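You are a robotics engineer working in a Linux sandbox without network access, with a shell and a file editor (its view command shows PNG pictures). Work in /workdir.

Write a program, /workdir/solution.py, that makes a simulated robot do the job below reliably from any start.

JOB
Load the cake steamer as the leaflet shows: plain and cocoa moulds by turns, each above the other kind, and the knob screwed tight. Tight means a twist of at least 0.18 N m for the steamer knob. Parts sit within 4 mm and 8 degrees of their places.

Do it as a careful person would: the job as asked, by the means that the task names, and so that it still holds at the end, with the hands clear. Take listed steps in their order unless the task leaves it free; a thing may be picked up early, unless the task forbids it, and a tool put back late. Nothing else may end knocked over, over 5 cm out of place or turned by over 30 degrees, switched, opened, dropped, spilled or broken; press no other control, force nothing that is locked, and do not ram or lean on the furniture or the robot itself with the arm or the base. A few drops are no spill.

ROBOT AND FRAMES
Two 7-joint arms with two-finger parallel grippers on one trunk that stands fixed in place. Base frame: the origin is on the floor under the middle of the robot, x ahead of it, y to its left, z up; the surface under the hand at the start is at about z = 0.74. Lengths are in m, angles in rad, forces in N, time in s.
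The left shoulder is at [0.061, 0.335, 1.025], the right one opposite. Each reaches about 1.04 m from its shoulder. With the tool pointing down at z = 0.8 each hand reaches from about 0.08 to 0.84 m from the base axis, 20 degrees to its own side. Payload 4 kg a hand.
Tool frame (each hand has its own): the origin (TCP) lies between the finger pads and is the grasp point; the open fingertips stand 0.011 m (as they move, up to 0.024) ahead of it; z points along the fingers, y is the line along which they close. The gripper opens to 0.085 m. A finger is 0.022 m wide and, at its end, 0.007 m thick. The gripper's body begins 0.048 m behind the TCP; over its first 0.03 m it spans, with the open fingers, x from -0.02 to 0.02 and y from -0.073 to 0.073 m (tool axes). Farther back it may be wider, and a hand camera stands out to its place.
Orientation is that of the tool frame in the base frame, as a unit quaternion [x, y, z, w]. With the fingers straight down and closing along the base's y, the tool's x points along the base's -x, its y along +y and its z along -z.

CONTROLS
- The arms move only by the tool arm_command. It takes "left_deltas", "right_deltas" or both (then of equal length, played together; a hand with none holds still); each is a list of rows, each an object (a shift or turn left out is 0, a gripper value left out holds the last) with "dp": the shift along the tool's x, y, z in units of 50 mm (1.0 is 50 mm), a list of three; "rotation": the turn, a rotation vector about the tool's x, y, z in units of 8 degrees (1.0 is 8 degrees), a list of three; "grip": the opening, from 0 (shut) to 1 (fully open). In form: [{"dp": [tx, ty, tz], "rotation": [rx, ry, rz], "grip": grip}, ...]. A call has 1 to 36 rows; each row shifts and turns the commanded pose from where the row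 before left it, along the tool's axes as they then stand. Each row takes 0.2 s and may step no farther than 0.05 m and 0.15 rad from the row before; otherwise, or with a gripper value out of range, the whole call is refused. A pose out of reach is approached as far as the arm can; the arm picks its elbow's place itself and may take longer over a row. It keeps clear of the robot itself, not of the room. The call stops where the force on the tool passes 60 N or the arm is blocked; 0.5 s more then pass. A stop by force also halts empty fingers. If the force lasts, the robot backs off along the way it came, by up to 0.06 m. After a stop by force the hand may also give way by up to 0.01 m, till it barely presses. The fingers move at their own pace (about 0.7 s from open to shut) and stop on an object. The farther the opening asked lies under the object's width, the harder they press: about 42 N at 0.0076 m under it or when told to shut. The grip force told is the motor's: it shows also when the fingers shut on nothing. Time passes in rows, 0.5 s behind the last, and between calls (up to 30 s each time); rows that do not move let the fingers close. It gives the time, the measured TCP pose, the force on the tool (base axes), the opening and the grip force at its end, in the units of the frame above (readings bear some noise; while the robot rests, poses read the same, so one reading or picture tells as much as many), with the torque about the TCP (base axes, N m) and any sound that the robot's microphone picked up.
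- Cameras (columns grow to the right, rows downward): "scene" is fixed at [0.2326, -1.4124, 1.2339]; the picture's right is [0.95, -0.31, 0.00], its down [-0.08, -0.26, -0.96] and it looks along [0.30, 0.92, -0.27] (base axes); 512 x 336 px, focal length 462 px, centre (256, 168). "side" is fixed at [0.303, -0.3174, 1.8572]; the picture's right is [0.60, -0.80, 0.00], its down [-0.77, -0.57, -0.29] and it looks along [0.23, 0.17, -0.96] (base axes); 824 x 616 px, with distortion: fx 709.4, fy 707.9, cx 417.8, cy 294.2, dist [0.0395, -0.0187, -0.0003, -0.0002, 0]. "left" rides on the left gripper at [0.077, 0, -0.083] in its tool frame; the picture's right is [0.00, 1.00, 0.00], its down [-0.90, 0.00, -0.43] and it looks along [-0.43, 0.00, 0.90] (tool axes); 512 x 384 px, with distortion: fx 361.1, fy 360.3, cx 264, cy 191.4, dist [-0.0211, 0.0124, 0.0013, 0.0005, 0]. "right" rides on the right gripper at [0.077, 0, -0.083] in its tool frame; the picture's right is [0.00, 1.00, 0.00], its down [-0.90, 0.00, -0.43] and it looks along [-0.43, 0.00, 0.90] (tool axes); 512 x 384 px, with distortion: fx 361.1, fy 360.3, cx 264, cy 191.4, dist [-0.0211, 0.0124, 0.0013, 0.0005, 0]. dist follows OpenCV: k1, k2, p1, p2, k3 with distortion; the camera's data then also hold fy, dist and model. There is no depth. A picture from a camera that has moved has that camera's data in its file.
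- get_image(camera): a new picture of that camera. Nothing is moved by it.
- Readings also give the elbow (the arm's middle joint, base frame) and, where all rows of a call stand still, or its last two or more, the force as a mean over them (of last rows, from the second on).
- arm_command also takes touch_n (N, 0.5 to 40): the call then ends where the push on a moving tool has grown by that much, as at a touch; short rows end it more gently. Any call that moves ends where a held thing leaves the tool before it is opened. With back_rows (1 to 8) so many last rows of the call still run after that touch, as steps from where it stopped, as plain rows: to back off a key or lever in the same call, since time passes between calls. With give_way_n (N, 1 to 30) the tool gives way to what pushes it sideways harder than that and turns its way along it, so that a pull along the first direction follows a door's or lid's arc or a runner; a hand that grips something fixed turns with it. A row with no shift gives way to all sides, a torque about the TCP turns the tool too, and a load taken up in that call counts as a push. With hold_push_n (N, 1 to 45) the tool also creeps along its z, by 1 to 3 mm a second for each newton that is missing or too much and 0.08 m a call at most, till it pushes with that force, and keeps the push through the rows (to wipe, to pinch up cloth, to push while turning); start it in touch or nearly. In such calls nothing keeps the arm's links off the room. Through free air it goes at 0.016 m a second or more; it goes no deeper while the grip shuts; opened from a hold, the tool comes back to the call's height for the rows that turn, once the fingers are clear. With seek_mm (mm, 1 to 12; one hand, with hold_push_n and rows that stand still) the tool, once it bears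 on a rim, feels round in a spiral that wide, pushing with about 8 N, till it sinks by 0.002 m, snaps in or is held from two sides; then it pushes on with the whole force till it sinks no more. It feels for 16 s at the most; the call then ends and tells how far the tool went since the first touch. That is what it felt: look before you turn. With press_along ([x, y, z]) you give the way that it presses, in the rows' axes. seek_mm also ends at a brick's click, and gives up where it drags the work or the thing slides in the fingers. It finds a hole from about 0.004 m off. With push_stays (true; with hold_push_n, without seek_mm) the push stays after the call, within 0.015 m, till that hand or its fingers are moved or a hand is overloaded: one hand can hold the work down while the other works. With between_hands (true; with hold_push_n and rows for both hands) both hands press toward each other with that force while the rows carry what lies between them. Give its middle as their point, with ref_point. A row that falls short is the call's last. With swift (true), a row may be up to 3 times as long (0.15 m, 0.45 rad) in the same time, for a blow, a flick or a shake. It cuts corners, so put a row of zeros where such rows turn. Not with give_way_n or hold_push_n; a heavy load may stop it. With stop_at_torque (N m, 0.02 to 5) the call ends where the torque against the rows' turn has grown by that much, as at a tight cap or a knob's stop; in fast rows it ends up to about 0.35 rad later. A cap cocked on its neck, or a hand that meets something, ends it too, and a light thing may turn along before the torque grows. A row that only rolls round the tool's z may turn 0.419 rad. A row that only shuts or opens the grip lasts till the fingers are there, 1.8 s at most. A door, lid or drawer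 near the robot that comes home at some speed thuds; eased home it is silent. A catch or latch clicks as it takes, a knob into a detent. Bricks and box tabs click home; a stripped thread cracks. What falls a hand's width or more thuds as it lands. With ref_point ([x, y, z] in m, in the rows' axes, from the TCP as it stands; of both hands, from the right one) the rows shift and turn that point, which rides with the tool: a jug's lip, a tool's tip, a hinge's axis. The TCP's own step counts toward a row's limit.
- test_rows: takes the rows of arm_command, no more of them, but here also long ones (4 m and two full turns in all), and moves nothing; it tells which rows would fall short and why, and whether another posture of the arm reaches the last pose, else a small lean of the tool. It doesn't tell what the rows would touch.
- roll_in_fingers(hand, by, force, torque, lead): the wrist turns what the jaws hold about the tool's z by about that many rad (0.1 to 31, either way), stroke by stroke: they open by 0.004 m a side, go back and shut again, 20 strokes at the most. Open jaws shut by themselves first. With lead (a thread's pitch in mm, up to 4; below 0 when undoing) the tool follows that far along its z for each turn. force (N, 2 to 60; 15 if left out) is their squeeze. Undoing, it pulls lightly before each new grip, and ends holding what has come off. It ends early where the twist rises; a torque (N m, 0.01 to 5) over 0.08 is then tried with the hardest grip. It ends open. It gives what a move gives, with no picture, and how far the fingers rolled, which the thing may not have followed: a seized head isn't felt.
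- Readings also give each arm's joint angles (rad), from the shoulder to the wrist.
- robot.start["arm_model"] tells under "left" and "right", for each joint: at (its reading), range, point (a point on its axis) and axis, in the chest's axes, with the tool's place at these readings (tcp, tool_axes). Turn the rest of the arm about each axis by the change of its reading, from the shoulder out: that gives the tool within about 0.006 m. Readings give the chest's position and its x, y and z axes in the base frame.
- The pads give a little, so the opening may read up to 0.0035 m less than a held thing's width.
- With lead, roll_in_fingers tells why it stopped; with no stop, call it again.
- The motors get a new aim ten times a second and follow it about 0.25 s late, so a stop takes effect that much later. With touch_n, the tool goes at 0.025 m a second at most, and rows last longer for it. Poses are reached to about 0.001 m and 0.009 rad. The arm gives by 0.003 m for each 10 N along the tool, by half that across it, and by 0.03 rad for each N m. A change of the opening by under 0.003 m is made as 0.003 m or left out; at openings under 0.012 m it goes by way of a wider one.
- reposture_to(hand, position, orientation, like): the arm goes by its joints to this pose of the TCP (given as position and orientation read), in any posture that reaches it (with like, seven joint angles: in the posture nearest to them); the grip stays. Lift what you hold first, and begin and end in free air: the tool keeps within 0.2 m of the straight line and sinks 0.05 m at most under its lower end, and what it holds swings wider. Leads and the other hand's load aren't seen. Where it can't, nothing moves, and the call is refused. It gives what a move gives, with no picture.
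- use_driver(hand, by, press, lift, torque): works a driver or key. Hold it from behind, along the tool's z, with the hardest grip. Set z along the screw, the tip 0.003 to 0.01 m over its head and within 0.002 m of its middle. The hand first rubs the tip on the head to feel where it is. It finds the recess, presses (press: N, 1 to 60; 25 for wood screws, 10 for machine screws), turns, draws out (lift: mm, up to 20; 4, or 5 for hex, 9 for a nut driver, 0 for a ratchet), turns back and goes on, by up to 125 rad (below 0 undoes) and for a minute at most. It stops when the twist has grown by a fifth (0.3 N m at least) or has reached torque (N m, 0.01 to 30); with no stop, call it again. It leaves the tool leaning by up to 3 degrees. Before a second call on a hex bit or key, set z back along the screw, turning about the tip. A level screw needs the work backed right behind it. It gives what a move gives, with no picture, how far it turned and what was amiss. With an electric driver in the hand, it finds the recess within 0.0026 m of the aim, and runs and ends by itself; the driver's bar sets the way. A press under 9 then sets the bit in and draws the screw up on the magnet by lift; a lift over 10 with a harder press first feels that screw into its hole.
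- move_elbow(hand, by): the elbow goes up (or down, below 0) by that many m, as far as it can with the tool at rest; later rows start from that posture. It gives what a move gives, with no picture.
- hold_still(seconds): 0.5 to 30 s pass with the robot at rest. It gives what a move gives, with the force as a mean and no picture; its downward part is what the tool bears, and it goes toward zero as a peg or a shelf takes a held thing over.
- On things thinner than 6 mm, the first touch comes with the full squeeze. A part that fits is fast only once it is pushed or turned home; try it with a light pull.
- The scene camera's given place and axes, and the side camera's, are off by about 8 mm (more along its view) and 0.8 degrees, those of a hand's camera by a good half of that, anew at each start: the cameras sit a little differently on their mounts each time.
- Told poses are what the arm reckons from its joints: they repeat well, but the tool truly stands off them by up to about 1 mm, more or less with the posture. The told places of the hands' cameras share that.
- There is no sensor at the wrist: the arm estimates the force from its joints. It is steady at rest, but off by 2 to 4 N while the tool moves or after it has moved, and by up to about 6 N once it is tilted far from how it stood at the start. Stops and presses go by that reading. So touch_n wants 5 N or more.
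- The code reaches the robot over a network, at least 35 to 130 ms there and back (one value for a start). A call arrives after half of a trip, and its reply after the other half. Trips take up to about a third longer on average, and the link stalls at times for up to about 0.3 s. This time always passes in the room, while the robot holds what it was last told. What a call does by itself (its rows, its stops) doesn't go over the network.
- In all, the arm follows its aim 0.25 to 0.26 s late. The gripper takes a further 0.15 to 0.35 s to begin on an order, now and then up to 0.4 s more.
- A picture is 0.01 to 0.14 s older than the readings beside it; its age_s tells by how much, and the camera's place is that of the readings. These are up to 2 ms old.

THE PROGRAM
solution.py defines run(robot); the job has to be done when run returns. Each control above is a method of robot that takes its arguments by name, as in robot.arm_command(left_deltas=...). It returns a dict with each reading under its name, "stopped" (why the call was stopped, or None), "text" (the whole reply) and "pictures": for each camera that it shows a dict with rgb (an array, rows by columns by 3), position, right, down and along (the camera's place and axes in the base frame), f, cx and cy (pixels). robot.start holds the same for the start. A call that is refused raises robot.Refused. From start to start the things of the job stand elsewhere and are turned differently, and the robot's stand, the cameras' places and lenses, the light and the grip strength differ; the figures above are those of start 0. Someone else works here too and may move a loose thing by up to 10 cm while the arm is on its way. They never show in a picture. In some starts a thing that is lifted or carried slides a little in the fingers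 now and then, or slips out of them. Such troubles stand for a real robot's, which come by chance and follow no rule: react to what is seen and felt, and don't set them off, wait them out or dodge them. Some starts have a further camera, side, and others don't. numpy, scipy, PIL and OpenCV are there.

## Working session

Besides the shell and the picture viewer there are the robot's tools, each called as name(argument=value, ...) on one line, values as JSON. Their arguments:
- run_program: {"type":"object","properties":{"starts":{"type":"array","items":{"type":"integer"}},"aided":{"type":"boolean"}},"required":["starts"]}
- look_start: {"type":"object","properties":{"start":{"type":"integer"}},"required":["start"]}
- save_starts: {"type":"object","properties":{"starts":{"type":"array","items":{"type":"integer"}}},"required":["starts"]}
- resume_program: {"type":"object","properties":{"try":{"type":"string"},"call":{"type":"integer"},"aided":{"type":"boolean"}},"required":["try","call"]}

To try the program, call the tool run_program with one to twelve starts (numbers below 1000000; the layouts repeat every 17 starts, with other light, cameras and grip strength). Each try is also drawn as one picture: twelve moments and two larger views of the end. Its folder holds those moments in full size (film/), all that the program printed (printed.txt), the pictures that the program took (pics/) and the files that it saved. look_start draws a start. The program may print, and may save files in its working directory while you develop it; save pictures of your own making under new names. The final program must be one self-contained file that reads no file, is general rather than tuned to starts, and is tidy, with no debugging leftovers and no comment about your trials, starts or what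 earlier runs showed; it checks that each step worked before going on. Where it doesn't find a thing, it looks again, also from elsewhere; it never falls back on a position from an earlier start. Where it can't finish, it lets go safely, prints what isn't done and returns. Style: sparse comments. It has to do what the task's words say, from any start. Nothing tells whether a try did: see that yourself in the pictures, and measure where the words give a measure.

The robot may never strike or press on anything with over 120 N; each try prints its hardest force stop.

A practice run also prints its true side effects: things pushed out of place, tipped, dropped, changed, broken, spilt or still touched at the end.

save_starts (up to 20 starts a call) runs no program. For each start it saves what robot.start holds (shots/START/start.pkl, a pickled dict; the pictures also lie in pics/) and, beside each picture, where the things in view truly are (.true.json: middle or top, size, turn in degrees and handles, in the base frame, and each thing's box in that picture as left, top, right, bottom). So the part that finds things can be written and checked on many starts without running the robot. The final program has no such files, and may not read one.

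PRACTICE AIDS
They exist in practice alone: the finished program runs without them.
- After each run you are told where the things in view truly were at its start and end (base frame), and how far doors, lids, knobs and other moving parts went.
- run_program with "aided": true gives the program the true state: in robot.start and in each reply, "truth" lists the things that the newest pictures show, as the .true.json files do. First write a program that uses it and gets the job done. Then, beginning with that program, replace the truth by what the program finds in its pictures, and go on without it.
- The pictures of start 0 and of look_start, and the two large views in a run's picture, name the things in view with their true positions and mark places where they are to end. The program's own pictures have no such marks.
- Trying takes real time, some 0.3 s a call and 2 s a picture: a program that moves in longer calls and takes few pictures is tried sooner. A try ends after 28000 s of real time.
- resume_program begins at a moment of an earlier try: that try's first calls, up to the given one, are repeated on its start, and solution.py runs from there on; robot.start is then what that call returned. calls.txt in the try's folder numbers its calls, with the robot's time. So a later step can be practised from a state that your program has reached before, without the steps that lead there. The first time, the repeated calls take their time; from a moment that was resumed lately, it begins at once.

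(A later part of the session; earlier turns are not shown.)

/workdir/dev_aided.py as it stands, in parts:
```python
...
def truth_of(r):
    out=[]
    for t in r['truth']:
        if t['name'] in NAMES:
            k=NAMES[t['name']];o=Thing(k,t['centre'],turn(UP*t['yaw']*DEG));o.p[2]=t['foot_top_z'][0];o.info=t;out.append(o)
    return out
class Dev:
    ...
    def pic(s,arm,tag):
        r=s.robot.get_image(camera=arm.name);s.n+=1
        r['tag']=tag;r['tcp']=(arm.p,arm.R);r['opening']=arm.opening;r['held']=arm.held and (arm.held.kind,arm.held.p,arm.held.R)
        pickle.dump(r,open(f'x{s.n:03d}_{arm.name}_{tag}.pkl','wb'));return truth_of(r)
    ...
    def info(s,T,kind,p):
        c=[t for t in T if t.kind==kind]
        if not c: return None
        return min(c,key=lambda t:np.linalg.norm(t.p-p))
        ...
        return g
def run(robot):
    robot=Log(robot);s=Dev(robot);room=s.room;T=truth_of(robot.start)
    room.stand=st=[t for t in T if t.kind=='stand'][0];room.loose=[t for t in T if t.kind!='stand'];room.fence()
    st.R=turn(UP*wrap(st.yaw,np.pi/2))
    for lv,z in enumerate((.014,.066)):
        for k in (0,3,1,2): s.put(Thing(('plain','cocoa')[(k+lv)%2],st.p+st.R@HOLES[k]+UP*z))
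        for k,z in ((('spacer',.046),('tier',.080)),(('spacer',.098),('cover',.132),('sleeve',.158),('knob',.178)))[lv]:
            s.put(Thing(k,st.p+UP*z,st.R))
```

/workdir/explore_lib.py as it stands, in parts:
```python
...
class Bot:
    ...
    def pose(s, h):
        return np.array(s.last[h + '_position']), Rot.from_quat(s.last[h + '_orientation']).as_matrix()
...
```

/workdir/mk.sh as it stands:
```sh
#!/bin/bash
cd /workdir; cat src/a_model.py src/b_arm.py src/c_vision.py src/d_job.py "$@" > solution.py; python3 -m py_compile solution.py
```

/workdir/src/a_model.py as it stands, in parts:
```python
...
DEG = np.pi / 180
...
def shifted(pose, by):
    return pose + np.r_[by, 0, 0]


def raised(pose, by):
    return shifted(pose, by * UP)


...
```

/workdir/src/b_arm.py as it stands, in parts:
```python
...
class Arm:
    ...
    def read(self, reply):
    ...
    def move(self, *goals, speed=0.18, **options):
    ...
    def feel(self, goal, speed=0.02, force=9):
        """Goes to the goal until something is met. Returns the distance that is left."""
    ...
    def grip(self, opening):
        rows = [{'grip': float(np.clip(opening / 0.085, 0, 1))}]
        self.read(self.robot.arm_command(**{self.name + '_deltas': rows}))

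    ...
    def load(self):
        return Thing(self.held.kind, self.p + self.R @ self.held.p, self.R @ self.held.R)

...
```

View /workdir/runs/009_start0/film.png

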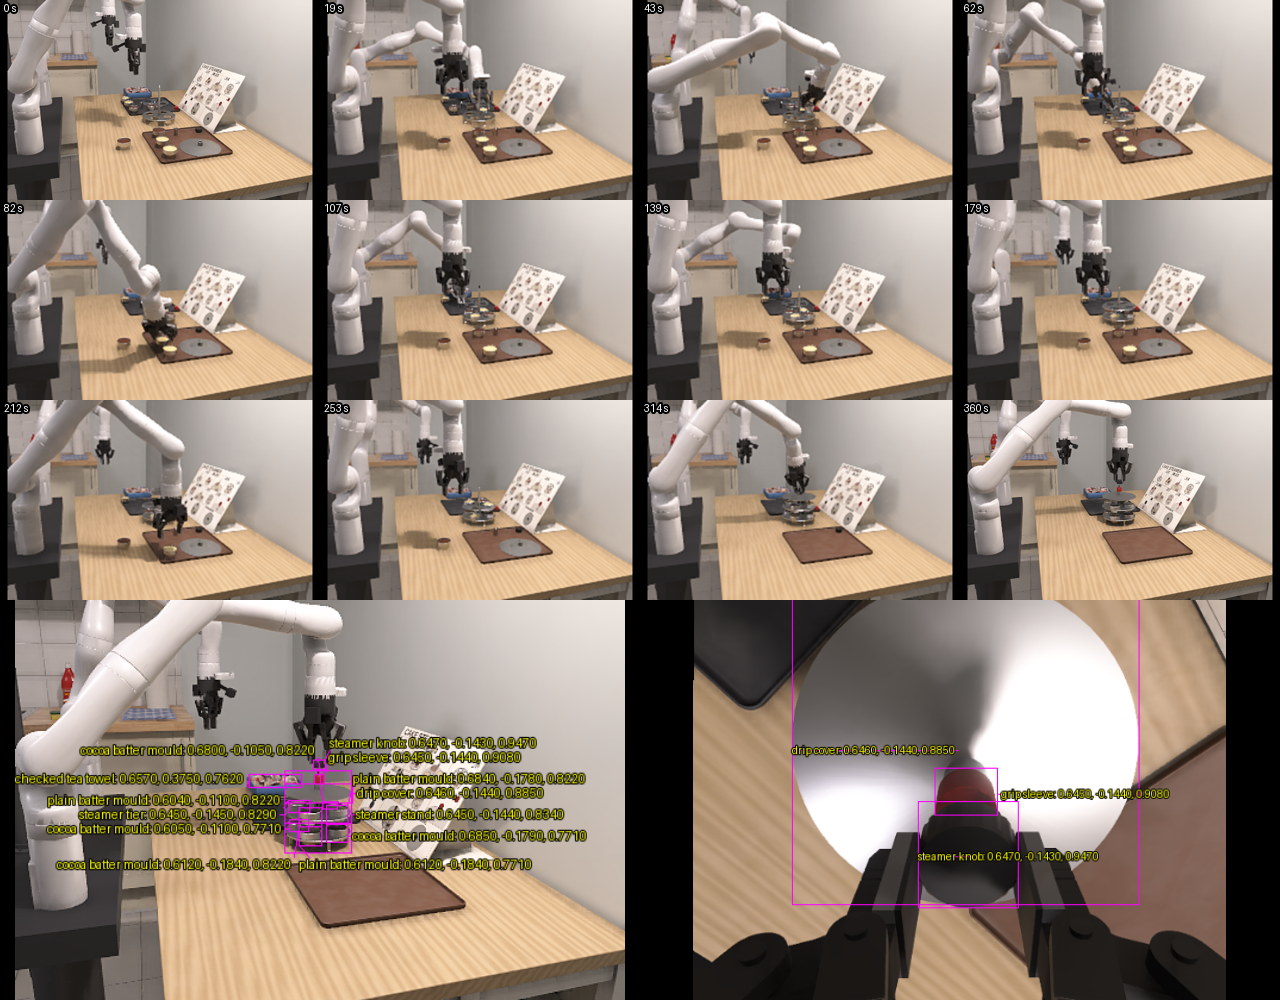

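```bash
cd /workdir && python3 - <<'E'
import pickle,numpy as np
from scipy.spatial.transform import Rotation as Rot
L=pickle.load(open('runs/009_start0/log.pkl','rb'))
t0=0
for i,(k,kw,r) in enumerate(L):
    if k!='arm_command': continue
    h='left' if 'left_deltas' in kw else 'right';n=len(kw[h+'_deltas'])
    R=Rot.from_quat(r[h+'_orientation']).as_matrix()
    if n>=12 and 'touch_n' not in kw:
        print(i+1,h[0],n,'dt %.1f'%(r['t']-t0),np.round(r[h+'_position'],2),'h %.0f l %.0f'%(np.degrees(np.arctan2(-R[0,1],R[1,1])),np.degrees(np.arctan2(-R[2,0],-R[2,2]))),np.round(r[h+'_joint angles'],2),np.round(r[h+'_elbow'],2))
    t0=r['t']
print(L[-2][2]['text'])
E
```

```text
3 l 14 dt 3.5 [0.54 0.12 0.84] h 90 l -32 [-0.11  0.75 -0.32  1.7  -0.53  0.72  1.85] [0.34 0.37 1.33]
16 l 17 dt 4.6 [0.45 0.42 0.98] h 90 l -0 [-0.16  0.28  0.09  1.74 -0.03  1.12  1.84] [0.18 0.35 1.43]
18 r 13 dt 3.2 [0.55 0.01 0.84] h -80 l -32 [-0.    0.93 -0.61  1.43 -0.09  0.76  1.44] [ 0.4  -0.34  1.28]
25 r 21 dt 5.0 [ 0.69 -0.18  0.84] h -80 l -32 [-0.24  1.13 -0.6   0.92 -0.02  1.24  1.68] [ 0.43 -0.43  1.21]
33 l 14 dt 3.6 [0.65 0.02 0.84] h -180 l -32 [ 1.03  0.87  0.7   1.57 -0.49  0.39 -0.25] [0.23 0.05 1.29]
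46 l 16 dt 4.2 [0.45 0.42 0.98] h 180 l -0 [ 0.4   0.35  0.86  1.77 -0.29  1.15  0.55] [0.2  0.28 1.42]
63 l 15 dt 3.5 [0.61 0.09 0.84] h -90 l 38 [ 0.47  0.96  0.71  1.47 -1.31  1.34 -0.9 ] [0.37 0.18 1.26]
78 l 36 dt 6.1 [0.52 0.24 0.98] h -179 l 36 [ 0.09  0.93 -0.11  0.78 -0.04  2.05 -0.21] [0.4  0.3  1.28]
89 l 17 dt 4.2 [ 0.64 -0.14  0.97] h 4 l 35 [ 0.73  0.91 -0.4   0.91  0.92  1.15  1.84] [0.31 0.11 1.28]
95 l 19 dt 4.8 [0.45 0.42 0.98] h 60 l -0 [-0.52  0.32 -0.38  1.73  0.12  1.13  2.2 ] [0.17 0.4  1.42]
97 r 22 dt 4.9 [ 0.58 -0.35  0.84] h 80 l -0 [ 0.27  0.75  0.52  1.54 -0.42  0.97 -1.36] [ 0.34 -0.26  1.33]
104 r 18 dt 4.3 [ 0.68 -0.1   0.89] h 80 l 0 [ 0.51  1.    0.49  0.78 -0.42  1.43 -1.91] [ 0.37 -0.16  1.25]
112 r 35 dt 7.7 [ 0.56 -0.54  0.84] h -70 l -0 [-0.57  0.78 -0.32  1.43  0.27  0.97  2.1 ] [ 0.31 -0.49  1.32]
140 l 16 dt 4.8 [0.45 0.42 0.98] h 140 l 0 [-0.05  0.29  0.24  1.75 -0.08  1.12  1.01] [0.18 0.34 1.43]
179 r 19 dt 4.6 [ 0.64 -0.15  0.98] h -130 l -20 [ 0.12  0.58 -0.13  1.35 -0.18  0.93  0.74] [ 0.29 -0.31  1.38]
187 l 16 dt 4.5 [ 0.79 -0.01  0.83] h 140 l -30 [ 0.39  1.07  0.07  0.91 -0.35  0.69  0.55] [0.4  0.19 1.23]
194 l 14 dt 3.7 [ 0.64 -0.14  0.97] h 140 l -30 [ 0.78  0.77  0.21  1.09 -0.22  0.77  0.15] [0.27 0.13 1.33]
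200 l 19 dt 4.7 [0.45 0.42 0.98] h 140 l 0 [ 0.03  0.29  0.34  1.75 -0.1   1.12  1.03] [0.18 0.33 1.43]
t: 360.0
left_position: [0.4487, 0.4191, 0.9804]
left_orientation: [0.94, -0.341, -0.002, -0.001]
left_contact_force: [2.3, 2.7, -0.1]
left_torque: [-0.31, 0.3, -0.06]
left_grip_width: 0.0301
left_gripper_force: 0.1
left_joint angles: [0.035, 0.286, 0.339, 1.754, -0.103, 1.121, 1.033]
left_elbow: [0.181, 0.332, 1.428]
right_position: [0.6449, -0.1437, 0.9697]
right_orientation: [0.906, 0.424, -0.001, 0.002]
right_contact_force: [1.2, -0.4, 0.9]
right_torque: [0.01, 0.11, -0.16]
right_grip_width: 0.0311
right_gripper_force: 32.7
right_joint angles: [0.307, 0.803, -0.002, 0.89, 0.005, 1.45, 0.564]
right_elbow: [0.3501, -0.244, 1.3169]
right joints allow a turn about the tool's z of: [4.014, -2.793]
chest position: [-0.0001, -0.0001, 1.0248]
chest axes: [[1.0, 0.0, 0.0], [0.0, 1.0, 0.0], [0.0, 0.0, 1.0]]
```

```bash
cd /workdir && python3 - <<'E'
s=open('dev_aided.py').read()
open('dev_lib.py','w').write(s[:s.index('def run(robot)')])
E
cat > dev_t.py <<'E'

def show(s,a,tag):
    T=s.pic(a,tag);print('--',tag,'tcp',a.p,'F',a.force,'T',a.reply[a.name+'_torque'],'w',a.opening,'t',a.reply['t'],'stopped',a.reply['stopped'])
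    for t in T:
        if t.kind in('knob','stand','sleeve','cover'): print('    ',t.kind,t.p,t.info['yaw'],t.info['tilt'],t.info['foot_top_z'])
def run(robot):
    s=Dev(robot);a=s.arms[1];show(s,a,'start')
    goal=shifted(a.pose,[-.001,-.0005,0]);a.move(goal)
    left=a.feel(raised(goal,-.02),speed=.01);print(left);show(s,a,'touch')
    a.read(robot.arm_command(right_deltas=[{}]*5,hold_push_n=8));print(a.reply['text'][-500:]);show(s,a,'push')
    for i in range(3):
        a.read(robot.roll_in_fingers(hand='right',by=6.3,force=20,torque=0.25,lead=0.8));print(a.reply['text'][-700:]);print({k:v for k,v in a.reply.items() if not k.startswith(('left','right','text','truth'))});show(s,a,'roll')
E
./mk.sh dev_lib.py dev_t.py
```

```text
(no output)
```

resume_program(try="009_start0", call=210, aided=true)

```text
start 0: the program ran to its end; ended at 456 s after 13 calls; force stops 0; side effects: none; picture: runs/010_start0/film.png
truly, at the start (base frame, m): steamer stand middle [0.646, -0.144, 0.834], turned 4.0 degrees; steamer tier middle [0.717, 0.155, 0.753], turned -90.0 degrees; drip cover middle [0.71, -0.498, 0.757], turned 79.0 degrees; spacer tube middle [0.61, 0.08, 0.761], turned 85.0 degrees; spacer tube middle [0.659, -0.353, 0.761], turned 180.0 degrees; grip sleeve middle [0.796, -0.01, 0.754], turned 80.0 degrees; plain batter mould middle [0.542, 0.116, 0.76], turned -164.0 degrees; cocoa batter mould middle [0.55, 0.011, 0.76], turned 135.0 degrees; cocoa batter mould middle [0.65, 0.018, 0.76], turned -90.0 degrees; plain batter mould middle [0.539, 0.212, 0.76], turned -11.0 degrees; cocoa batter mould middle [0.58, -0.349, 0.76], turned 161.0 degrees; plain batter mould middle [0.565, -0.535, 0.76], turned -90.0 degrees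; plain batter mould middle [0.565, -0.445, 0.76], turned -90.0 degrees; cocoa batter mould middle [0.413, -0.412, 0.756], turned -82.0 degrees; steamer knob middle [0.777, -0.345, 0.753], turned -90.0 degrees; brown baking tray middle [0.665, -0.44, 0.746], turned -90.0 degrees
truly, at the end (base frame, m): steamer stand middle [0.646, -0.144, 0.834], turned 4.0 degrees; steamer tier middle [0.645, -0.145, 0.829], turned -86.0 degrees; drip cover middle [0.646, -0.144, 0.885], turned 73.0 degrees; spacer tube middle [0.646, -0.144, 0.803], turned 84.0 degrees; spacer tube middle [0.646, -0.145, 0.855], turned -177.0 degrees; grip sleeve middle [0.646, -0.145, 0.908], turned 76.0 degrees; plain batter mould middle [0.68, -0.105, 0.771], turned -165.0 degrees; cocoa batter mould middle [0.685, -0.179, 0.771], turned 134.0 degrees; cocoa batter mould middle [0.605, -0.11, 0.771], turned -91.0 degrees; plain batter mould middle [0.604, -0.11, 0.822], turned 9.0 degrees; cocoa batter mould middle [0.681, -0.105, 0.822], turned 160.0 degrees; plain batter mould middle [0.684, -0.178, 0.822], turned -89.0 degrees; plain batter mould middle [0.613, -0.184, 0.771], turned -91.0 degrees; cocoa batter mould middle [0.612, -0.184, 0.822], turned -82.0 degrees; steamer knob middle [0.646, -0.144, 0.93], turned -90.0 degrees; steamer leaflet middle [0.922, -0.168, 0.873], turned -90.0 degrees
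 -0.144  0.923] -89.0 0 [0.923, 0.941]
6, 1.7, 0.28]
left_torque: [-0.18, -0.03, -0.07]
left_grip_width: 0.0301
left_gripper_force: 0.0
left_joint angles: [0.035, 0.286, 0.339, 1.754, -0.101, 1.121, 1.033]
left_elbow: [0.1809, 0.332, 1.4281]
right_position: [0.6448, -0.1435, 0.9538]
right_orientation: [-0.407, 0.914, 0.001, 0.0]
right_contact_force: [1.2, -1.8, -1.0]
right_mean force: [1.31, -2.06, -0.7]
right_torque: [0.16, 0.07, -0.2]
right_grip_width: 0.0455
right_gripper_force: 0.0
right_joint angles: [0.513, 0.833, 0.511, 0.944, -0.375, 1.443, -2.405]
right_elbow: [0.336, -0.1819, 1.306]
chest position: [-0.0001, -0.0001, 1.0248]
chest axes: [[1.0, 0.0, 0.0], [0.0, 1.0, 0.0], [0.0, 0.0, 1.0]]
fingers rolled: 6.301
strokes: 3
{'stopped': None, 't': 422.8, 'chest position': [-0.0001, -0.0001, 1.0248], 'chest axes': [[1.0, 0.0, 0.0], [0.0, 1.0, 0.0], [0.0, 0.0, 1.0]], 'fingers rolled': 6.301, 'strokes': 3, 'pictures': {}}
-- roll tcp [ 0.6448 -0.1435  0.9538] F [ 1.2 -1.8 -1. ] T [0.16, 0.07, -0.2] w 0.0455 t 422.8 stopped None
     stand [ 0.646 -0.144  0.74 ] 4.0 0 [0.74, 0.929]
     cover [ 0.646 -0.144  0.872] 73.0 0 [0.872, 0.898]
     sleeve [ 0.646 -0.145  0.898] 76.0 0 [0.898, 0.918]
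     knob [ 0.646 -0.144  0.922] -89.0 0 [0.922, 0.94]
5, 0.2]
left_torque: [-0.23, 0.0, -0.08]
left_grip_width: 0.0301
left_gripper_force: 0.0
left_joint angles: [0.033, 0.286, 0.339, 1.754, -0.101, 1.121, 1.033]
left_elbow: [0.1809, 0.332, 1.4281]
right_position: [0.6449, -0.1436, 0.9538]
right_orientation: [-0.399, 0.917, 0.002, -0.003]
right_contact_force: [-0.8, -2.7, -0.9]
right_mean force: [-0.66, -2.6, -0.82]
right_torque: [0.42, -0.13, -0.23]
right_grip_width: 0.0455
right_gripper_force: 0.0
right_joint angles: [0.504, 0.836, 0.501, 0.934, -0.37, 1.454, -2.426]
right_elbow: [0.3381, -0.1828, 1.3051]
chest position: [-0.0001, -0.0001, 1.0248]
chest axes: [[1.0, 0.0, 0.0], [0.0, 1.0, 0.0], [0.0, 0.0, 1.0]]
fingers rolled: 6.301
strokes: 3
{'stopped': None, 't': 456.0, 'chest position': [-0.0001, -0.0001, 1.0248], 'chest axes': [[1.0, 0.0, 0.0], [0.0, 1.0, 0.0], [0.0, 0.0, 1.0]], 'fingers rolled': 6.301, 'strokes': 3, 'pictures': {}}
-- roll tcp [ 0.6449 -0.1436  0.9538] F [-0.8 -2.7 -0.9] T [0.42, -0.13, -0.23] w 0.0455 t 456.0 stopped None
     stand [ 0.646 -0.144  0.74 ] 4.0 0 [0.74, 0.929]
     cover [ 0.646 -0.144  0.872] 73.0 0 [0.872, 0.898]
     sleeve [ 0.646 -0.145  0.898] 76.0 0 [0.898, 0.918]
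     knob [ 0.646 -0.144  0.921] -90.0 0 [0.921, 0.939]
```

```bash
cd /workdir && grep -v -E "^(left_|chest|right_(joint|elbow|orient|gripper|grip_w|posit))" runs/010_start0/printed.txt | cut -c1-260 | head -50; cat runs/010_start0/calls.txt | tail -14
```

```text
-- start tcp [ 0.6451 -0.1436  0.9698] F [ 0.9 -0.3  0.7] T [-0.01, 0.08, -0.14] w 0.0311 t 360.1 stopped None
     stand [ 0.645 -0.144  0.74 ] 4.0 0 [0.74, 0.929]
     cover [ 0.646 -0.144  0.872] 73.0 0 [0.872, 0.898]
     sleeve [ 0.645 -0.144  0.898] 76.0 0 [0.898, 0.918]
     knob [ 0.647 -0.143  0.937] -89.0 0 [0.937, 0.956]
0.005838664230798024
-- touch tcp [ 0.6438 -0.1447  0.9556] F [ 0.6 -0.2  1.6] T [0.14, 0.03, -0.15] w 0.0311 t 365.4 stopped stopped in row 3 (right hand): the force on the tool changed by as much as was asked; the commanded pose now lies on the row's line, as far along as the to
     stand [ 0.646 -0.144  0.74 ] 4.0 0 [0.74, 0.929]
     cover [ 0.646 -0.144  0.872] 73.0 0 [0.872, 0.898]
     sleeve [ 0.646 -0.144  0.898] 76.0 0 [0.898, 0.918]
     knob [ 0.646 -0.144  0.924] -89.0 0 [0.924, 0.942]
556]
right_contact_force: [-0.6, -0.6, 8.1]
right_mean force: [-0.39, -0.58, 6.7]
right_torque: [0.11, 0.12, -0.15]
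right joints allow a turn about the tool's z of: [4.014, -2.793]
-- push tcp [ 0.6438 -0.1447  0.9556] F [-0.6 -0.6  8.1] T [0.11, 0.12, -0.15] w 0.0311 t 367.0 stopped None
     stand [ 0.646 -0.144  0.74 ] 4.0 0 [0.74, 0.929]
     cover [ 0.646 -0.144  0.872] 73.0 0 [0.872, 0.898]
     sleeve [ 0.646 -0.144  0.898] 76.0 0 [0.898, 0.918]
     knob [ 0.646 -0.144  0.924] -89.0 0 [0.924, 0.942]
.23, 2.3, -0.16]
right_contact_force: [1.0, -1.8, 0.6]
right_mean force: [1.14, -2.4, -0.22]
right_torque: [0.19, 0.04, -0.18]
fingers rolled: 6.301
strokes: 3
{'stopped': None, 't': 390.1, 'chest position': [-0.0001, -0.0001, 1.0248], 'chest axes': [[1.0, 0.0, 0.0], [0.0, 1.0, 0.0], [0.0, 0.0, 1.0]], 'fingers rolled': 6.301, 'strokes': 3, 'pictures': {}}
-- roll tcp [ 0.6453 -0.1435  0.955 ] F [ 1.  -1.8  0.6] T [0.19, 0.04, -0.18] w 0.0455 t 390.1 stopped None
     stand [ 0.646 -0.144  0.74 ] 4.0 0 [0.74, 0.929]
     cover [ 0.646 -0.144  0.872] 73.0 0 [0.872, 0.898]
     sleeve [ 0.646 -0.145  0.898] 76.0 0 [0.898, 0.918]
     knob [ 0.646 -0.144  0.923] -89.0 0 [0.923, 0.941]
6, 1.7, 0.28]
right_contact_force: [1.2, -1.8, -1.0]
right_mean force: [1.31, -2.06, -0.7]
right_torque: [0.16, 0.07, -0.2]
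fingers rolled: 6.301
strokes: 3
{'stopped': None, 't': 422.8, 'chest position': [-0.0001, -0.0001, 1.0248], 'chest axes': [[1.0, 0.0, 0.0], [0.0, 1.0, 0.0], [0.0, 0.0, 1.0]], 'fingers rolled': 6.301, 'strokes': 3, 'pictures': {}}
-- roll tcp [ 0.6448 -0.1435  0.9538] F [ 1.2 -1.8 -1. ] T [0.16, 0.07, -0.2] w 0.0455 t 422.8 stopped None
     stand [ 0.646 -0.144  0.74 ] 4.0 0 [0.74, 0.929]
     cover [ 0.646 -0.144  0.872] 73.0 0 [0.872, 0.898]
     sleeve [ 0.646 -0.145  0.898] 76.0 0 [0.898, 0.918]
     knob [ 0.646 -0.144  0.922] -89.0 0 [0.922, 0.94]
5, 0.2]
right_contact_force: [-0.8, -2.7, -0.9]
right_mean force: [-0.66, -2.6, -0.82]
right_torque: [0.42, -0.13, -0.23]
fingers rolled: 6.301
210 360.1 s get_image
211 360.2 s get_image
212 360.9 s arm_command
213 363.9 s arm_command
214 365.4 s arm_command
215 365.4 s get_image
216 367.0 s arm_command
217 367.1 s get_image
218 390.1 s roll_in_fingers
219 390.1 s get_image
220 422.8 s roll_in_fingers
221 422.8 s get_image
222 456.0 s roll_in_fingers
223 456.1 s get_image
```

```bash
cd /workdir && cat > dev_t.py <<'E'

def show(s,a,tag):
    T=s.pic(a,tag);print('--',tag,'tcp',a.p,'h %.0f'%(a.pose[3]/DEG),'F',a.force,'T',a.reply[a.name+'_torque'],'w',a.opening,'t',a.reply['t'],'stopped',a.reply['stopped'])
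    print('   ',[(t.kind,t.p.tolist(),t.info['yaw'],t.info['tilt']) for t in T if t.kind in('knob','stand','sleeve','cover')])
def extra(r): print({k:v for k,v in r.items() if not k.startswith(('left','right','text','truth','chest','pictures'))},[l for l in r['text'].split('\n') if not l.startswith(('left_','right_','chest','t:'))])
def run(robot):
    s=Dev(robot);a=s.arms[1]
    for i in range(3):
        a.read(robot.roll_in_fingers(hand='right',by=(31,3,3)[i],force=20,torque=0.25,lead=0.8));extra(a.reply);show(s,a,'roll')
E
./mk.sh dev_lib.py dev_t.py
```

```text
(no output)
```

resume_program(try="010_start0", call=222, aided=true)

```text
start 0: the program ran to its end; ended at 569 s after 6 calls; force stops 0; side effects: none; picture: runs/011_start0/film.png
truly, at the start (base frame, m): steamer stand middle [0.646, -0.144, 0.834], turned 4.0 degrees; steamer tier middle [0.717, 0.155, 0.753], turned -90.0 degrees; drip cover middle [0.71, -0.498, 0.757], turned 79.0 degrees; spacer tube middle [0.61, 0.08, 0.761], turned 85.0 degrees; spacer tube middle [0.659, -0.353, 0.761], turned 180.0 degrees; grip sleeve middle [0.796, -0.01, 0.754], turned 80.0 degrees; plain batter mould middle [0.542, 0.116, 0.76], turned -164.0 degrees; cocoa batter mould middle [0.55, 0.011, 0.76], turned 135.0 degrees; cocoa batter mould middle [0.65, 0.018, 0.76], turned -90.0 degrees; plain batter mould middle [0.539, 0.212, 0.76], turned -11.0 degrees; cocoa batter mould middle [0.58, -0.349, 0.76], turned 161.0 degrees; plain batter mould middle [0.565, -0.535, 0.76], turned -90.0 degrees; plain batter mould middle [0.565, -0.445, 0.76], turned -90.0 degrees; cocoa batter mould middle [0.413, -0.412, 0.756], turned -82.0 degrees; steamer knob middle [0.777,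 -0.345, 0.753], turned -90.0 degrees; brown baking tray middle [0.665, -0.44, 0.746], turned -90.0 degrees
truly, at the end (base frame, m): steamer stand middle [0.646, -0.144, 0.834], turned 4.0 degrees; steamer tier middle [0.645, -0.145, 0.829], turned -86.0 degrees; drip cover middle [0.646, -0.144, 0.885], turned 73.0 degrees; grip sleeve middle [0.646, -0.145, 0.908], turned 75.0 degrees; cocoa batter mould middle [0.685, -0.179, 0.771], turned 134.0 degrees; cocoa batter mould middle [0.605, -0.11, 0.771], turned -91.0 degrees; plain batter mould middle [0.605, -0.11, 0.822], turned 9.0 degrees; cocoa batter mould middle [0.681, -0.105, 0.822], turned 160.0 degrees; plain batter mould middle [0.684, -0.178, 0.822], turned -89.0 degrees; plain batter mould middle [0.613, -0.184, 0.771], turned -91.0 degrees; cocoa batter mould middle [0.612, -0.184, 0.822], turned -82.0 degrees; steamer knob middle [0.646, -0.144, 0.927], turned -93.0 degrees; steamer leaflet middle [0.922, -0.168, 0.873], turned -90.0 degrees; checked tea towel middle [0.657, 0.375, 0.762], its own corners [[0.574, 0.446, 0.745], [0.574, 0.314, 0.745], [0.729, 0.306, 0.78], [0.699, 0.446, 0.746]], 21% lying open; small blue tray middle [0.655, 0.375, 0.76], turned -90.0 degrees; black baking tray middle [0.665, 0.11, 0.746], turned -90.0 degrees
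{'stopped': None, 't': 517.5, 'fingers rolled': 12.915, 'strokes': 5} ['fingers rolled: 12.915', 'strokes: 5']
-- roll tcp [ 0.6451 -0.1438  0.9521] h -333 F [ 0.4 -0.1  0.1] T [0.05, -0.14, -0.14] w 0.0455 t 517.5 stopped None
    [('stand', [0.646, -0.144, 0.74], 4.0, 0), ('cover', [0.646, -0.144, 0.872], 73.0, 0), ('sleeve', [0.646, -0.145, 0.898], 76.0, 0), ('knob', [0.646, -0.144, 0.919], -110.0, 0)]
{'stopped': None, 't': 543.2, 'fingers rolled': 3.002, 'strokes': 3} ['fingers rolled: 3.002', 'strokes: 3']
-- roll tcp [ 0.6446 -0.1439  0.9518] h -325 F [ 0.6 -1.1  0.3] T [0.2, -0.05, -0.1] w 0.0455 t 543.2 stopped None
    [('stand', [0.646, -0.144, 0.74], 4.0, 0), ('cover', [0.646, -0.144, 0.872], 73.0, 0), ('sleeve', [0.646, -0.145, 0.898], 76.0, 0), ('knob', [0.646, -0.144, 0.918], 78.0, 0)]
{'stopped': None, 't': 568.7, 'fingers rolled': 3.002, 'strokes': 3} ['fingers rolled: 3.002', 'strokes: 3']
-- roll tcp [ 0.6441 -0.1438  0.9518] h -317 F [ 0.4 -2.1 -1.3] T [0.29, 0.05, -0.24] w 0.0455 t 568.7 stopped None
    [('stand', [0.646, -0.144, 0.74], 4.0, 0), ('cover', [0.646, -0.144, 0.872], 73.0, 0), ('sleeve', [0.646, -0.145, 0.898], 75.0, 0), ('knob', [0.646, -0.144, 0.918], -93.0, 0)]
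```

```bash
cd /workdir && sed -i 's/by=(31,3,3)\[i\]/by=(12,6,3)[i]/' dev_t.py && ./mk.sh dev_lib.py dev_t.py; tail -3 runs/011_start0/calls.txt
```

```text
226 543.3 s get_image
227 568.7 s roll_in_fingers
228 568.8 s get_image
```

resume_program(try="011_start0", call=227, aided=true)

```text
start 0: the program ran to its end; ended at 616 s after 6 calls; force stops 0; side effects: none; picture: runs/012_start0/film.png
truly, at the start (base frame, m): steamer stand middle [0.646, -0.144, 0.834], turned 4.0 degrees; steamer tier middle [0.717, 0.155, 0.753], turned -90.0 degrees; drip cover middle [0.71, -0.498, 0.757], turned 79.0 degrees; spacer tube middle [0.61, 0.08, 0.761], turned 85.0 degrees; spacer tube middle [0.659, -0.353, 0.761], turned 180.0 degrees; grip sleeve middle [0.796, -0.01, 0.754], turned 80.0 degrees; plain batter mould middle [0.542, 0.116, 0.76], turned -164.0 degrees; cocoa batter mould middle [0.55, 0.011, 0.76], turned 135.0 degrees; cocoa batter mould middle [0.65, 0.018, 0.76], turned -90.0 degrees; plain batter mould middle [0.539, 0.212, 0.76], turned -11.0 degrees; cocoa batter mould middle [0.58, -0.349, 0.76], turned 161.0 degrees; plain batter mould middle [0.565, -0.535, 0.76], turned -90.0 degrees; plain batter mould middle [0.565, -0.445, 0.76], turned -90.0 degrees; cocoa batter mould middle [0.413, -0.412, 0.756], turned -82.0 degrees; steamer knob middle [0.777, -0.345, 0.753], turned -90.0 degrees; brown baking tray middle [0.665, -0.44, 0.746], turned -90.0 degrees
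truly, at the end (base frame, m): steamer stand middle [0.645, -0.144, 0.834], turned 5.0 degrees; steamer tier middle [0.645, -0.144, 0.829], turned -85.0 degrees; drip cover middle [0.646, -0.144, 0.885], turned 74.0 degrees; grip sleeve middle [0.645, -0.144, 0.908], turned 76.0 degrees; cocoa batter mould middle [0.685, -0.178, 0.771], turned 135.0 degrees; cocoa batter mould middle [0.604, -0.11, 0.771], turned -90.0 degrees; plain batter mould middle [0.604, -0.11, 0.822], turned 9.0 degrees; cocoa batter mould middle [0.68, -0.104, 0.822], turned 161.0 degrees; plain batter mould middle [0.684, -0.177, 0.822], turned -88.0 degrees; plain batter mould middle [0.613, -0.184, 0.771], turned -91.0 degrees; cocoa batter mould middle [0.613, -0.184, 0.822], turned -81.0 degrees; steamer knob middle [0.645, -0.144, 0.927], turned -105.0 degrees; steamer leaflet middle [0.922, -0.168, 0.873], turned -90.0 degrees; checked tea towel middle [0.657, 0.375, 0.762], its own corners [[0.574, 0.446, 0.745], [0.574, 0.314, 0.745], [0.729, 0.306, 0.78], [0.699, 0.446, 0.746]], 21% lying open; small blue tray middle [0.655, 0.375, 0.76], turned -90.0 degrees; black baking tray middle [0.665, 0.11, 0.746], turned -90.0 degrees
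{'stopped': 'the twist at the wrist rose to the torque asked for', 't': 591.0, 'fingers rolled': 0.017, 'strokes': 2} ['fingers rolled: 0.017', 'strokes: 2', 'stopped: the twist at the wrist rose to the torque asked for']
-- roll tcp [ 0.6441 -0.1439  0.9523] h -145 F [ 0.1 -2.4 -0.7] T [0.32, 0.01, -0.27] w 0.0455 t 591.0 stopped the twist at the wrist rose to the torque asked for
    [('stand', [0.646, -0.144, 0.74], 4.0, 0), ('cover', [0.646, -0.144, 0.872], 73.0, 0), ('sleeve', [0.646, -0.145, 0.898], 75.0, 0), ('knob', [0.646, -0.144, 0.918], -102.0, 0)]
{'stopped': 'the twist at the wrist rose to the torque asked for', 't': 603.4, 'fingers rolled': 0.017, 'strokes': 2} ['fingers rolled: 0.017', 'strokes: 2', 'stopped: the twist at the wrist rose to the torque asked for']
-- roll tcp [ 0.6443 -0.1438  0.9524] h -147 F [ 0.4 -1.3 -0.2] T [0.16, 0.01, -0.1] w 0.0455 t 603.4 stopped the twist at the wrist rose to the torque asked for
    [('stand', [0.645, -0.144, 0.74], 5.0, 0), ('cover', [0.646, -0.144, 0.872], 74.0, 0), ('sleeve', [0.646, -0.144, 0.898], 76.0, 0), ('knob', [0.645, -0.144, 0.918], -105.0, 0)]
{'stopped': 'the twist at the wrist rose to the torque asked for', 't': 615.7, 'fingers rolled': 0.0, 'strokes': 2} ['fingers rolled: 0.0', 'strokes: 2', 'stopped: the twist at the wrist rose to the torque asked for']
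-- roll tcp [ 0.6441 -0.1436  0.9527] h -147 F [-0.9 -0.9 -1.2] T [0.01, -0.2, -0.23] w 0.0455 t 615.7 stopped the twist at the wrist rose to the torque asked for
    [('stand', [0.645, -0.144, 0.74], 5.0, 0), ('cover', [0.646, -0.144, 0.872], 74.0, 0), ('sleeve', [0.645, -0.144, 0.898], 76.0, 0), ('knob', [0.645, -0.144, 0.918], -105.0, 0)]
```

```bash
cd /workdir && cat > dev_t.py <<'E'

def line(s,a,tag):
    T=truth_of(a.reply) if 0 else truth_of(s.robot.get_image(camera='right'))
    y={t.kind:t.info['yaw'] for t in T}
    print(tag,'h %.1f'%(a.pose[3]/DEG),'Tz',a.reply['right_torque'][2],'Fz',a.force[2],'knob',y.get('knob'),'stand',y.get('stand'),(a.reply['stopped'] or '')[:60],[l for l in a.reply['text'].split('\n') if 'sound' in l or 'heard' in l])
def run(robot):
    s=Dev(robot);a=s.arms[1];line(s,a,'open')
    a.move(a.pose+[0,0,0,-5*DEG,0]);line(s,a,'free cw');a.move(a.pose+[0,0,0,5*DEG,0]);line(s,a,'free ccw')
    a.grip(.02);line(s,a,'shut')
    for d in [15,15,15,-10,-10,-5,-5,-3,-3,-3,-3,-3,-3,-3,-3,-3,-3,-5,-5]:
        a.read(robot.arm_command(right_deltas=[{'rotation':[0,0,-d/8/4]}]*4));line(s,a,str(d))
E
./mk.sh dev_lib.py dev_t.py; tail -6 runs/012_start0/calls.txt
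```

```text
228 591.0 s roll_in_fingers
229 591.0 s get_image
230 603.4 s roll_in_fingers
231 603.4 s get_image
232 615.7 s roll_in_fingers
233 615.8 s get_image
```

resume_program(try="012_start0", call=228, aided=true)

```text
start 0: the program ran to its end; ended at 622 s after 45 calls; force stops 0; side effects: st knob is still touched; picture: runs/013_start0/film.png
truly, at the start (base frame, m): steamer stand middle [0.646, -0.144, 0.834], turned 4.0 degrees; steamer tier middle [0.717, 0.155, 0.753], turned -90.0 degrees; drip cover middle [0.71, -0.498, 0.757], turned 79.0 degrees; spacer tube middle [0.61, 0.08, 0.761], turned 85.0 degrees; spacer tube middle [0.659, -0.353, 0.761], turned 180.0 degrees; grip sleeve middle [0.796, -0.01, 0.754], turned 80.0 degrees; plain batter mould middle [0.542, 0.116, 0.76], turned -164.0 degrees; cocoa batter mould middle [0.55, 0.011, 0.76], turned 135.0 degrees; cocoa batter mould middle [0.65, 0.018, 0.76], turned -90.0 degrees; plain batter mould middle [0.539, 0.212, 0.76], turned -11.0 degrees; cocoa batter mould middle [0.58, -0.349, 0.76], turned 161.0 degrees; plain batter mould middle [0.565, -0.535, 0.76], turned -90.0 degrees; plain batter mould middle [0.565, -0.445, 0.76], turned -90.0 degrees; cocoa batter mould middle [0.413, -0.412, 0.756], turned -82.0 degrees; steamer knob middle [0.777, -0.345, 0.753], turned -90.0 degrees; brown baking tray middle [0.665, -0.44, 0.746], turned -90.0 degrees
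truly, at the end (base frame, m): steamer stand middle [0.646, -0.145, 0.834], turned -8.0 degrees; steamer tier middle [0.646, -0.145, 0.829], turned -98.0 degrees; drip cover middle [0.646, -0.145, 0.885], turned 60.0 degrees; grip sleeve middle [0.646, -0.145, 0.908], turned 63.0 degrees; plain batter mould middle [0.688, -0.113, 0.771], turned -177.0 degrees; cocoa batter mould middle [0.677, -0.187, 0.77], turned 122.0 degrees; cocoa batter mould middle [0.613, -0.103, 0.771], turned -102.0 degrees; plain batter mould middle [0.613, -0.103, 0.822], turned -4.0 degrees; cocoa batter mould middle [0.688, -0.114, 0.822], turned 147.0 degrees; plain batter mould middle [0.676, -0.186, 0.822], turned -101.0 degrees; plain batter mould middle [0.605, -0.177, 0.77], turned -103.0 degrees; cocoa batter mould middle [0.605, -0.177, 0.822], turned -95.0 degrees; steamer knob middle [0.646, -0.145, 0.927], turned -124.0 degrees; steamer leaflet middle [0.922, -0.168, 0.873], turned -90.0 degrees; checked tea towel middle [0.657, 0.375, 0.762], its own corners [[0.574, 0.446, 0.745], [0.574, 0.314, 0.745], [0.729, 0.306, 0.78], [0.699, 0.446, 0.746]], 21% lying open; small blue tray middle [0.655, 0.375, 0.76], turned -90.0 degrees
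open h -144.7 Tz -0.27 Fz -0.7 knob -102.0 stand 4.0 the twist at the wrist rose to the torque asked for []
free cw h -149.5 Tz 0.0 Fz -1.0 knob -102.0 stand 4.0  []
free ccw h -144.6 Tz -0.1 Fz -1.9 knob -102.0 stand 4.0  []
shut h -144.6 Tz -0.11 Fz -1.2 knob -102.0 stand 4.0  []
15 h -129.8 Tz -0.39 Fz 0.7 knob -87.0 stand 4.0  []
15 h -114.7 Tz -0.29 Fz -0.9 knob -72.0 stand 4.0  []
15 h -99.4 Tz -0.24 Fz 1.2 knob -57.0 stand 4.0  []
-10 h -109.2 Tz -0.23 Fz -0.9 knob -66.0 stand 4.0  []
-10 h -119.2 Tz -0.03 Fz -0.9 knob -76.0 stand 4.0  []
-5 h -123.9 Tz -0.14 Fz -2.4 knob -81.0 stand 4.0  []
-5 h -129.2 Tz -0.04 Fz -1.7 knob -86.0 stand 4.0  []
-3 h -132.1 Tz -0.03 Fz 0.1 knob -89.0 stand 4.0  []
-3 h -135.1 Tz -0.04 Fz -0.1 knob -92.0 stand 4.0  []
-3 h -137.8 Tz 0.02 Fz 0.8 knob -95.0 stand 4.0  []
-3 h -141.1 Tz -0.08 Fz 0.0 knob -98.0 stand 4.0  []
-3 h -143.9 Tz 0.05 Fz 0.7 knob -101.0 stand 4.0  []
-3 h -146.8 Tz 0.04 Fz -1.3 knob -104.0 stand 4.0  []
-3 h -149.7 Tz 0.09 Fz -0.9 knob -107.0 stand 4.0  []
-3 h -152.7 Tz 0.17 Fz -1.4 knob -110.0 stand 4.0  []
-3 h -155.8 Tz 0.26 Fz -0.9 knob -112.0 stand 2.0  []
-3 h -158.9 Tz 0.16 Fz -1.6 knob -115.0 stand 0.0  []
-5 h -163.8 Tz 0.15 Fz 0.3 knob -119.0 stand -4.0  []
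-5 h -168.9 Tz 0.0 Fz -0.5 knob -124.0 stand -8.0  []
```

```bash
cd /workdir && cat > dev_t.py <<'E'

def line(s,a,tag):
    T=truth_of(s.robot.get_image(camera='right'))
    y={t.kind:t.info['yaw'] for t in T}
    print(tag,'h %.1f'%(a.pose[3]/DEG),'z',a.p[2],'Tz',a.reply['right_torque'][2],'Fz',a.force[2],'knob',y.get('knob'),'stand',y.get('stand'),(a.reply['stopped'] or '')[:60],[l for l in a.reply['text'].split('\n') if not l.startswith(('left','right','chest','t:'))])
def run(robot):
    s=Dev(robot);a=s.arms[1]
    for i in range(3): a.read(robot.hold_still(seconds=.5));print(a.reply['right_torque'],a.reply.keys() if i==0 else '')
    for d in [0,30,-10,-10,-5,-5,-5,-5,-5,-5,-5,-5,-5,-5,-5,-5,-10,-10,-10]:
        a.read(robot.arm_command(right_deltas=[{'rotation':[0,0,-d/8/5]}]*5,hold_push_n=25,push_stays=True));line(s,a,str(d))
E
./mk.sh dev_lib.py dev_t.py; tail -1 runs/013_start0/calls.txt
```

```text
273 621.8 s get_image
```

resume_program(try="013_start0", call=272, aided=true)

```text
start 0: the program ran to its end; ended at 656 s after 41 calls; force stops 0; side effects: st knob is still touched; picture: runs/014_start0/film.png
truly, at the start (base frame, m): steamer stand middle [0.646, -0.144, 0.834], turned 4.0 degrees; steamer tier middle [0.717, 0.155, 0.753], turned -90.0 degrees; drip cover middle [0.71, -0.498, 0.757], turned 79.0 degrees; spacer tube middle [0.61, 0.08, 0.761], turned 85.0 degrees; spacer tube middle [0.659, -0.353, 0.761], turned 180.0 degrees; grip sleeve middle [0.796, -0.01, 0.754], turned 80.0 degrees; plain batter mould middle [0.542, 0.116, 0.76], turned -164.0 degrees; cocoa batter mould middle [0.55, 0.011, 0.76], turned 135.0 degrees; cocoa batter mould middle [0.65, 0.018, 0.76], turned -90.0 degrees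; plain batter mould middle [0.539, 0.212, 0.76], turned -11.0 degrees; cocoa batter mould middle [0.58, -0.349, 0.76], turned 161.0 degrees; plain batter mould middle [0.565, -0.535, 0.76], turned -90.0 degrees; plain batter mould middle [0.565, -0.445, 0.76], turned -90.0 degrees; cocoa batter mould middle [0.413, -0.412, 0.756], turned -82.0 degrees; steamer knob middle [0.777, -0.345, 0.753], turned -90.0 degrees; brown baking tray middle [0.665, -0.44, 0.746], turned -90.0 degrees
truly, at the end (base frame, m): steamer stand middle [0.646, -0.145, 0.834], turned -8.0 degrees; steamer tier middle [0.646, -0.145, 0.829], turned -99.0 degrees; drip cover middle [0.647, -0.144, 0.885], turned 59.0 degrees; grip sleeve middle [0.646, -0.145, 0.908], turned 61.0 degrees; plain batter mould middle [0.688, -0.113, 0.77], turned -177.0 degrees; cocoa batter mould middle [0.677, -0.187, 0.77], turned 122.0 degrees; cocoa batter mould middle [0.614, -0.102, 0.77], turned -103.0 degrees; plain batter mould middle [0.614, -0.102, 0.822], turned -5.0 degrees; cocoa batter mould middle [0.689, -0.114, 0.822], turned 146.0 degrees; plain batter mould middle [0.676, -0.186, 0.822], turned -102.0 degrees; plain batter mould middle [0.606, -0.176, 0.77], turned -104.0 degrees; cocoa batter mould middle [0.605, -0.176, 0.822], turned -96.0 degrees; steamer knob middle [0.646, -0.145, 0.927], turned -144.0 degrees; steamer leaflet middle [0.922, -0.168, 0.873], turned -90.0 degrees; checked tea towel middle [0.657, 0.375, 0.762], its own corners [[0.574, 0.446, 0.745], [0.574, 0.314, 0.745], [0.729, 0.306, 0.78], [0.699, 0.446, 0.746]], 21% lying open; small blue tray middle [0.655, 0.375, 0.76], turned -90.0 degrees
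[-0.11, 0.07, -0.17] dict_keys(['stopped', 'text', 't', 'left_position', 'left_orientation', 'left_contact_force', 'left_mean force', 'left_torque', 'left_grip_width', 'left_gripper_force', 'left_joint angles', 'left_elbow', 'right_position', 'right_orientation', 'right_contact_force', 'right_mean force', 'right_torque', 'right_grip_width', 'right_gripper_force', 'right_joint angles', 'right_elbow', 'chest position', 'chest axes', 'truth', 'pictures'])
[-0.04, -0.07, -0.24] 
[0.03, 0.07, 0.05] 
0 h -169.2 z 0.9523 Tz -0.08 Fz 23.9 knob -124.0 stand -8.0  []
30 h -139.8 z 0.9512 Tz -0.32 Fz 23.0 knob -98.0 stand -8.0  []
-10 h -148.9 z 0.9499 Tz 0.11 Fz 24.3 knob -105.0 stand -8.0  []
-10 h -158.6 z 0.9493 Tz 0.0 Fz 25.3 knob -113.0 stand -8.0  []
-5 h -163.7 z 0.9487 Tz 0.33 Fz 24.9 knob -116.0 stand -8.0  []
-5 h -168.6 z 0.9478 Tz 0.21 Fz 24.7 knob -119.0 stand -8.0  []
-5 h -173.3 z 0.9474 Tz 0.19 Fz 24.1 knob -122.0 stand -8.0  []
-5 h -178.7 z 0.946 Tz 0.33 Fz 24.1 knob -123.0 stand -8.0  []
-5 h -183.5 z 0.945 Tz 0.16 Fz 25.5 knob -125.0 stand -8.0  []
-5 h -188.6 z 0.9442 Tz 0.3 Fz 24.7 knob -126.0 stand -8.0  []
-5 h -193.9 z 0.9435 Tz 0.06 Fz 24.5 knob -127.0 stand -8.0  []
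-5 h -198.9 z 0.9426 Tz 0.17 Fz 24.8 knob -127.0 stand -8.0  []
-5 h -203.5 z 0.9422 Tz 0.41 Fz 25.3 knob -129.0 stand -8.0  []
-5 h -208.6 z 0.942 Tz 0.44 Fz 24.3 knob -133.0 stand -8.0  []
-5 h -213.2 z 0.9415 Tz 0.56 Fz 23.1 knob -136.0 stand -8.0  []
-5 h -218.3 z 0.9414 Tz 0.63 Fz 25.5 knob -140.0 stand -8.0  []
-10 h -228.6 z 0.9397 Tz 0.27 Fz 23.7 knob -144.0 stand -8.0  []
-10 h -239.0 z 0.9369 Tz 0.08 Fz 24.1 knob -144.0 stand -8.0  []
-10 h -248.6 z 0.9346 Tz 0.28 Fz 23.9 knob -144.0 stand -8.0  []
```

```bash
cd /workdir && cat > dev_t.py <<'E'

def line(s,a,tag,n=0):
    st=a.reply['stopped'];T0=a.reply['right_torque'][2];m=[s.robot.arm_command(right_deltas=[{}])['right_torque'][2] for i in range(n)]
    T=truth_of(s.robot.get_image(camera='right'))
    y={t.kind:t.info['yaw'] for t in T}
    print(tag,'h %.1f'%(a.pose[3]/DEG),'z',a.p[2],'Tz',T0,n and np.round([np.mean(m),np.std(m)],2),'Fz',a.force[2],'G',a.reply['right_gripper_force'],'knob',y.get('knob'),'stand',y.get('stand'),'rel',y['knob']-y['stand'],(st or '')[:90])
def run(robot):
    s=Dev(robot);a=s.arms[1];a.grip(0)
    def t(d,n,**k): a.read(robot.arm_command(right_deltas=[{'rotation':[0,0,-d/8/n]}]*n,**k))
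    t(40,6);line(s,a,'back',10);t(-10,5);line(s,a,'fwd',10)
    for th,push in((.15,0),(.2,0),(.25,0),(.3,8),(.35,8),(.4,8),(.4,8)):
        t(-54,36,stop_at_torque=th,**({'hold_push_n':push} if push else {}));line(s,a,f'{th} {push}',8)
        t(45,6);t(-10,5);line(s,a,'  reset')
E
./mk.sh dev_lib.py dev_t.py
```

```text
(no output)
```

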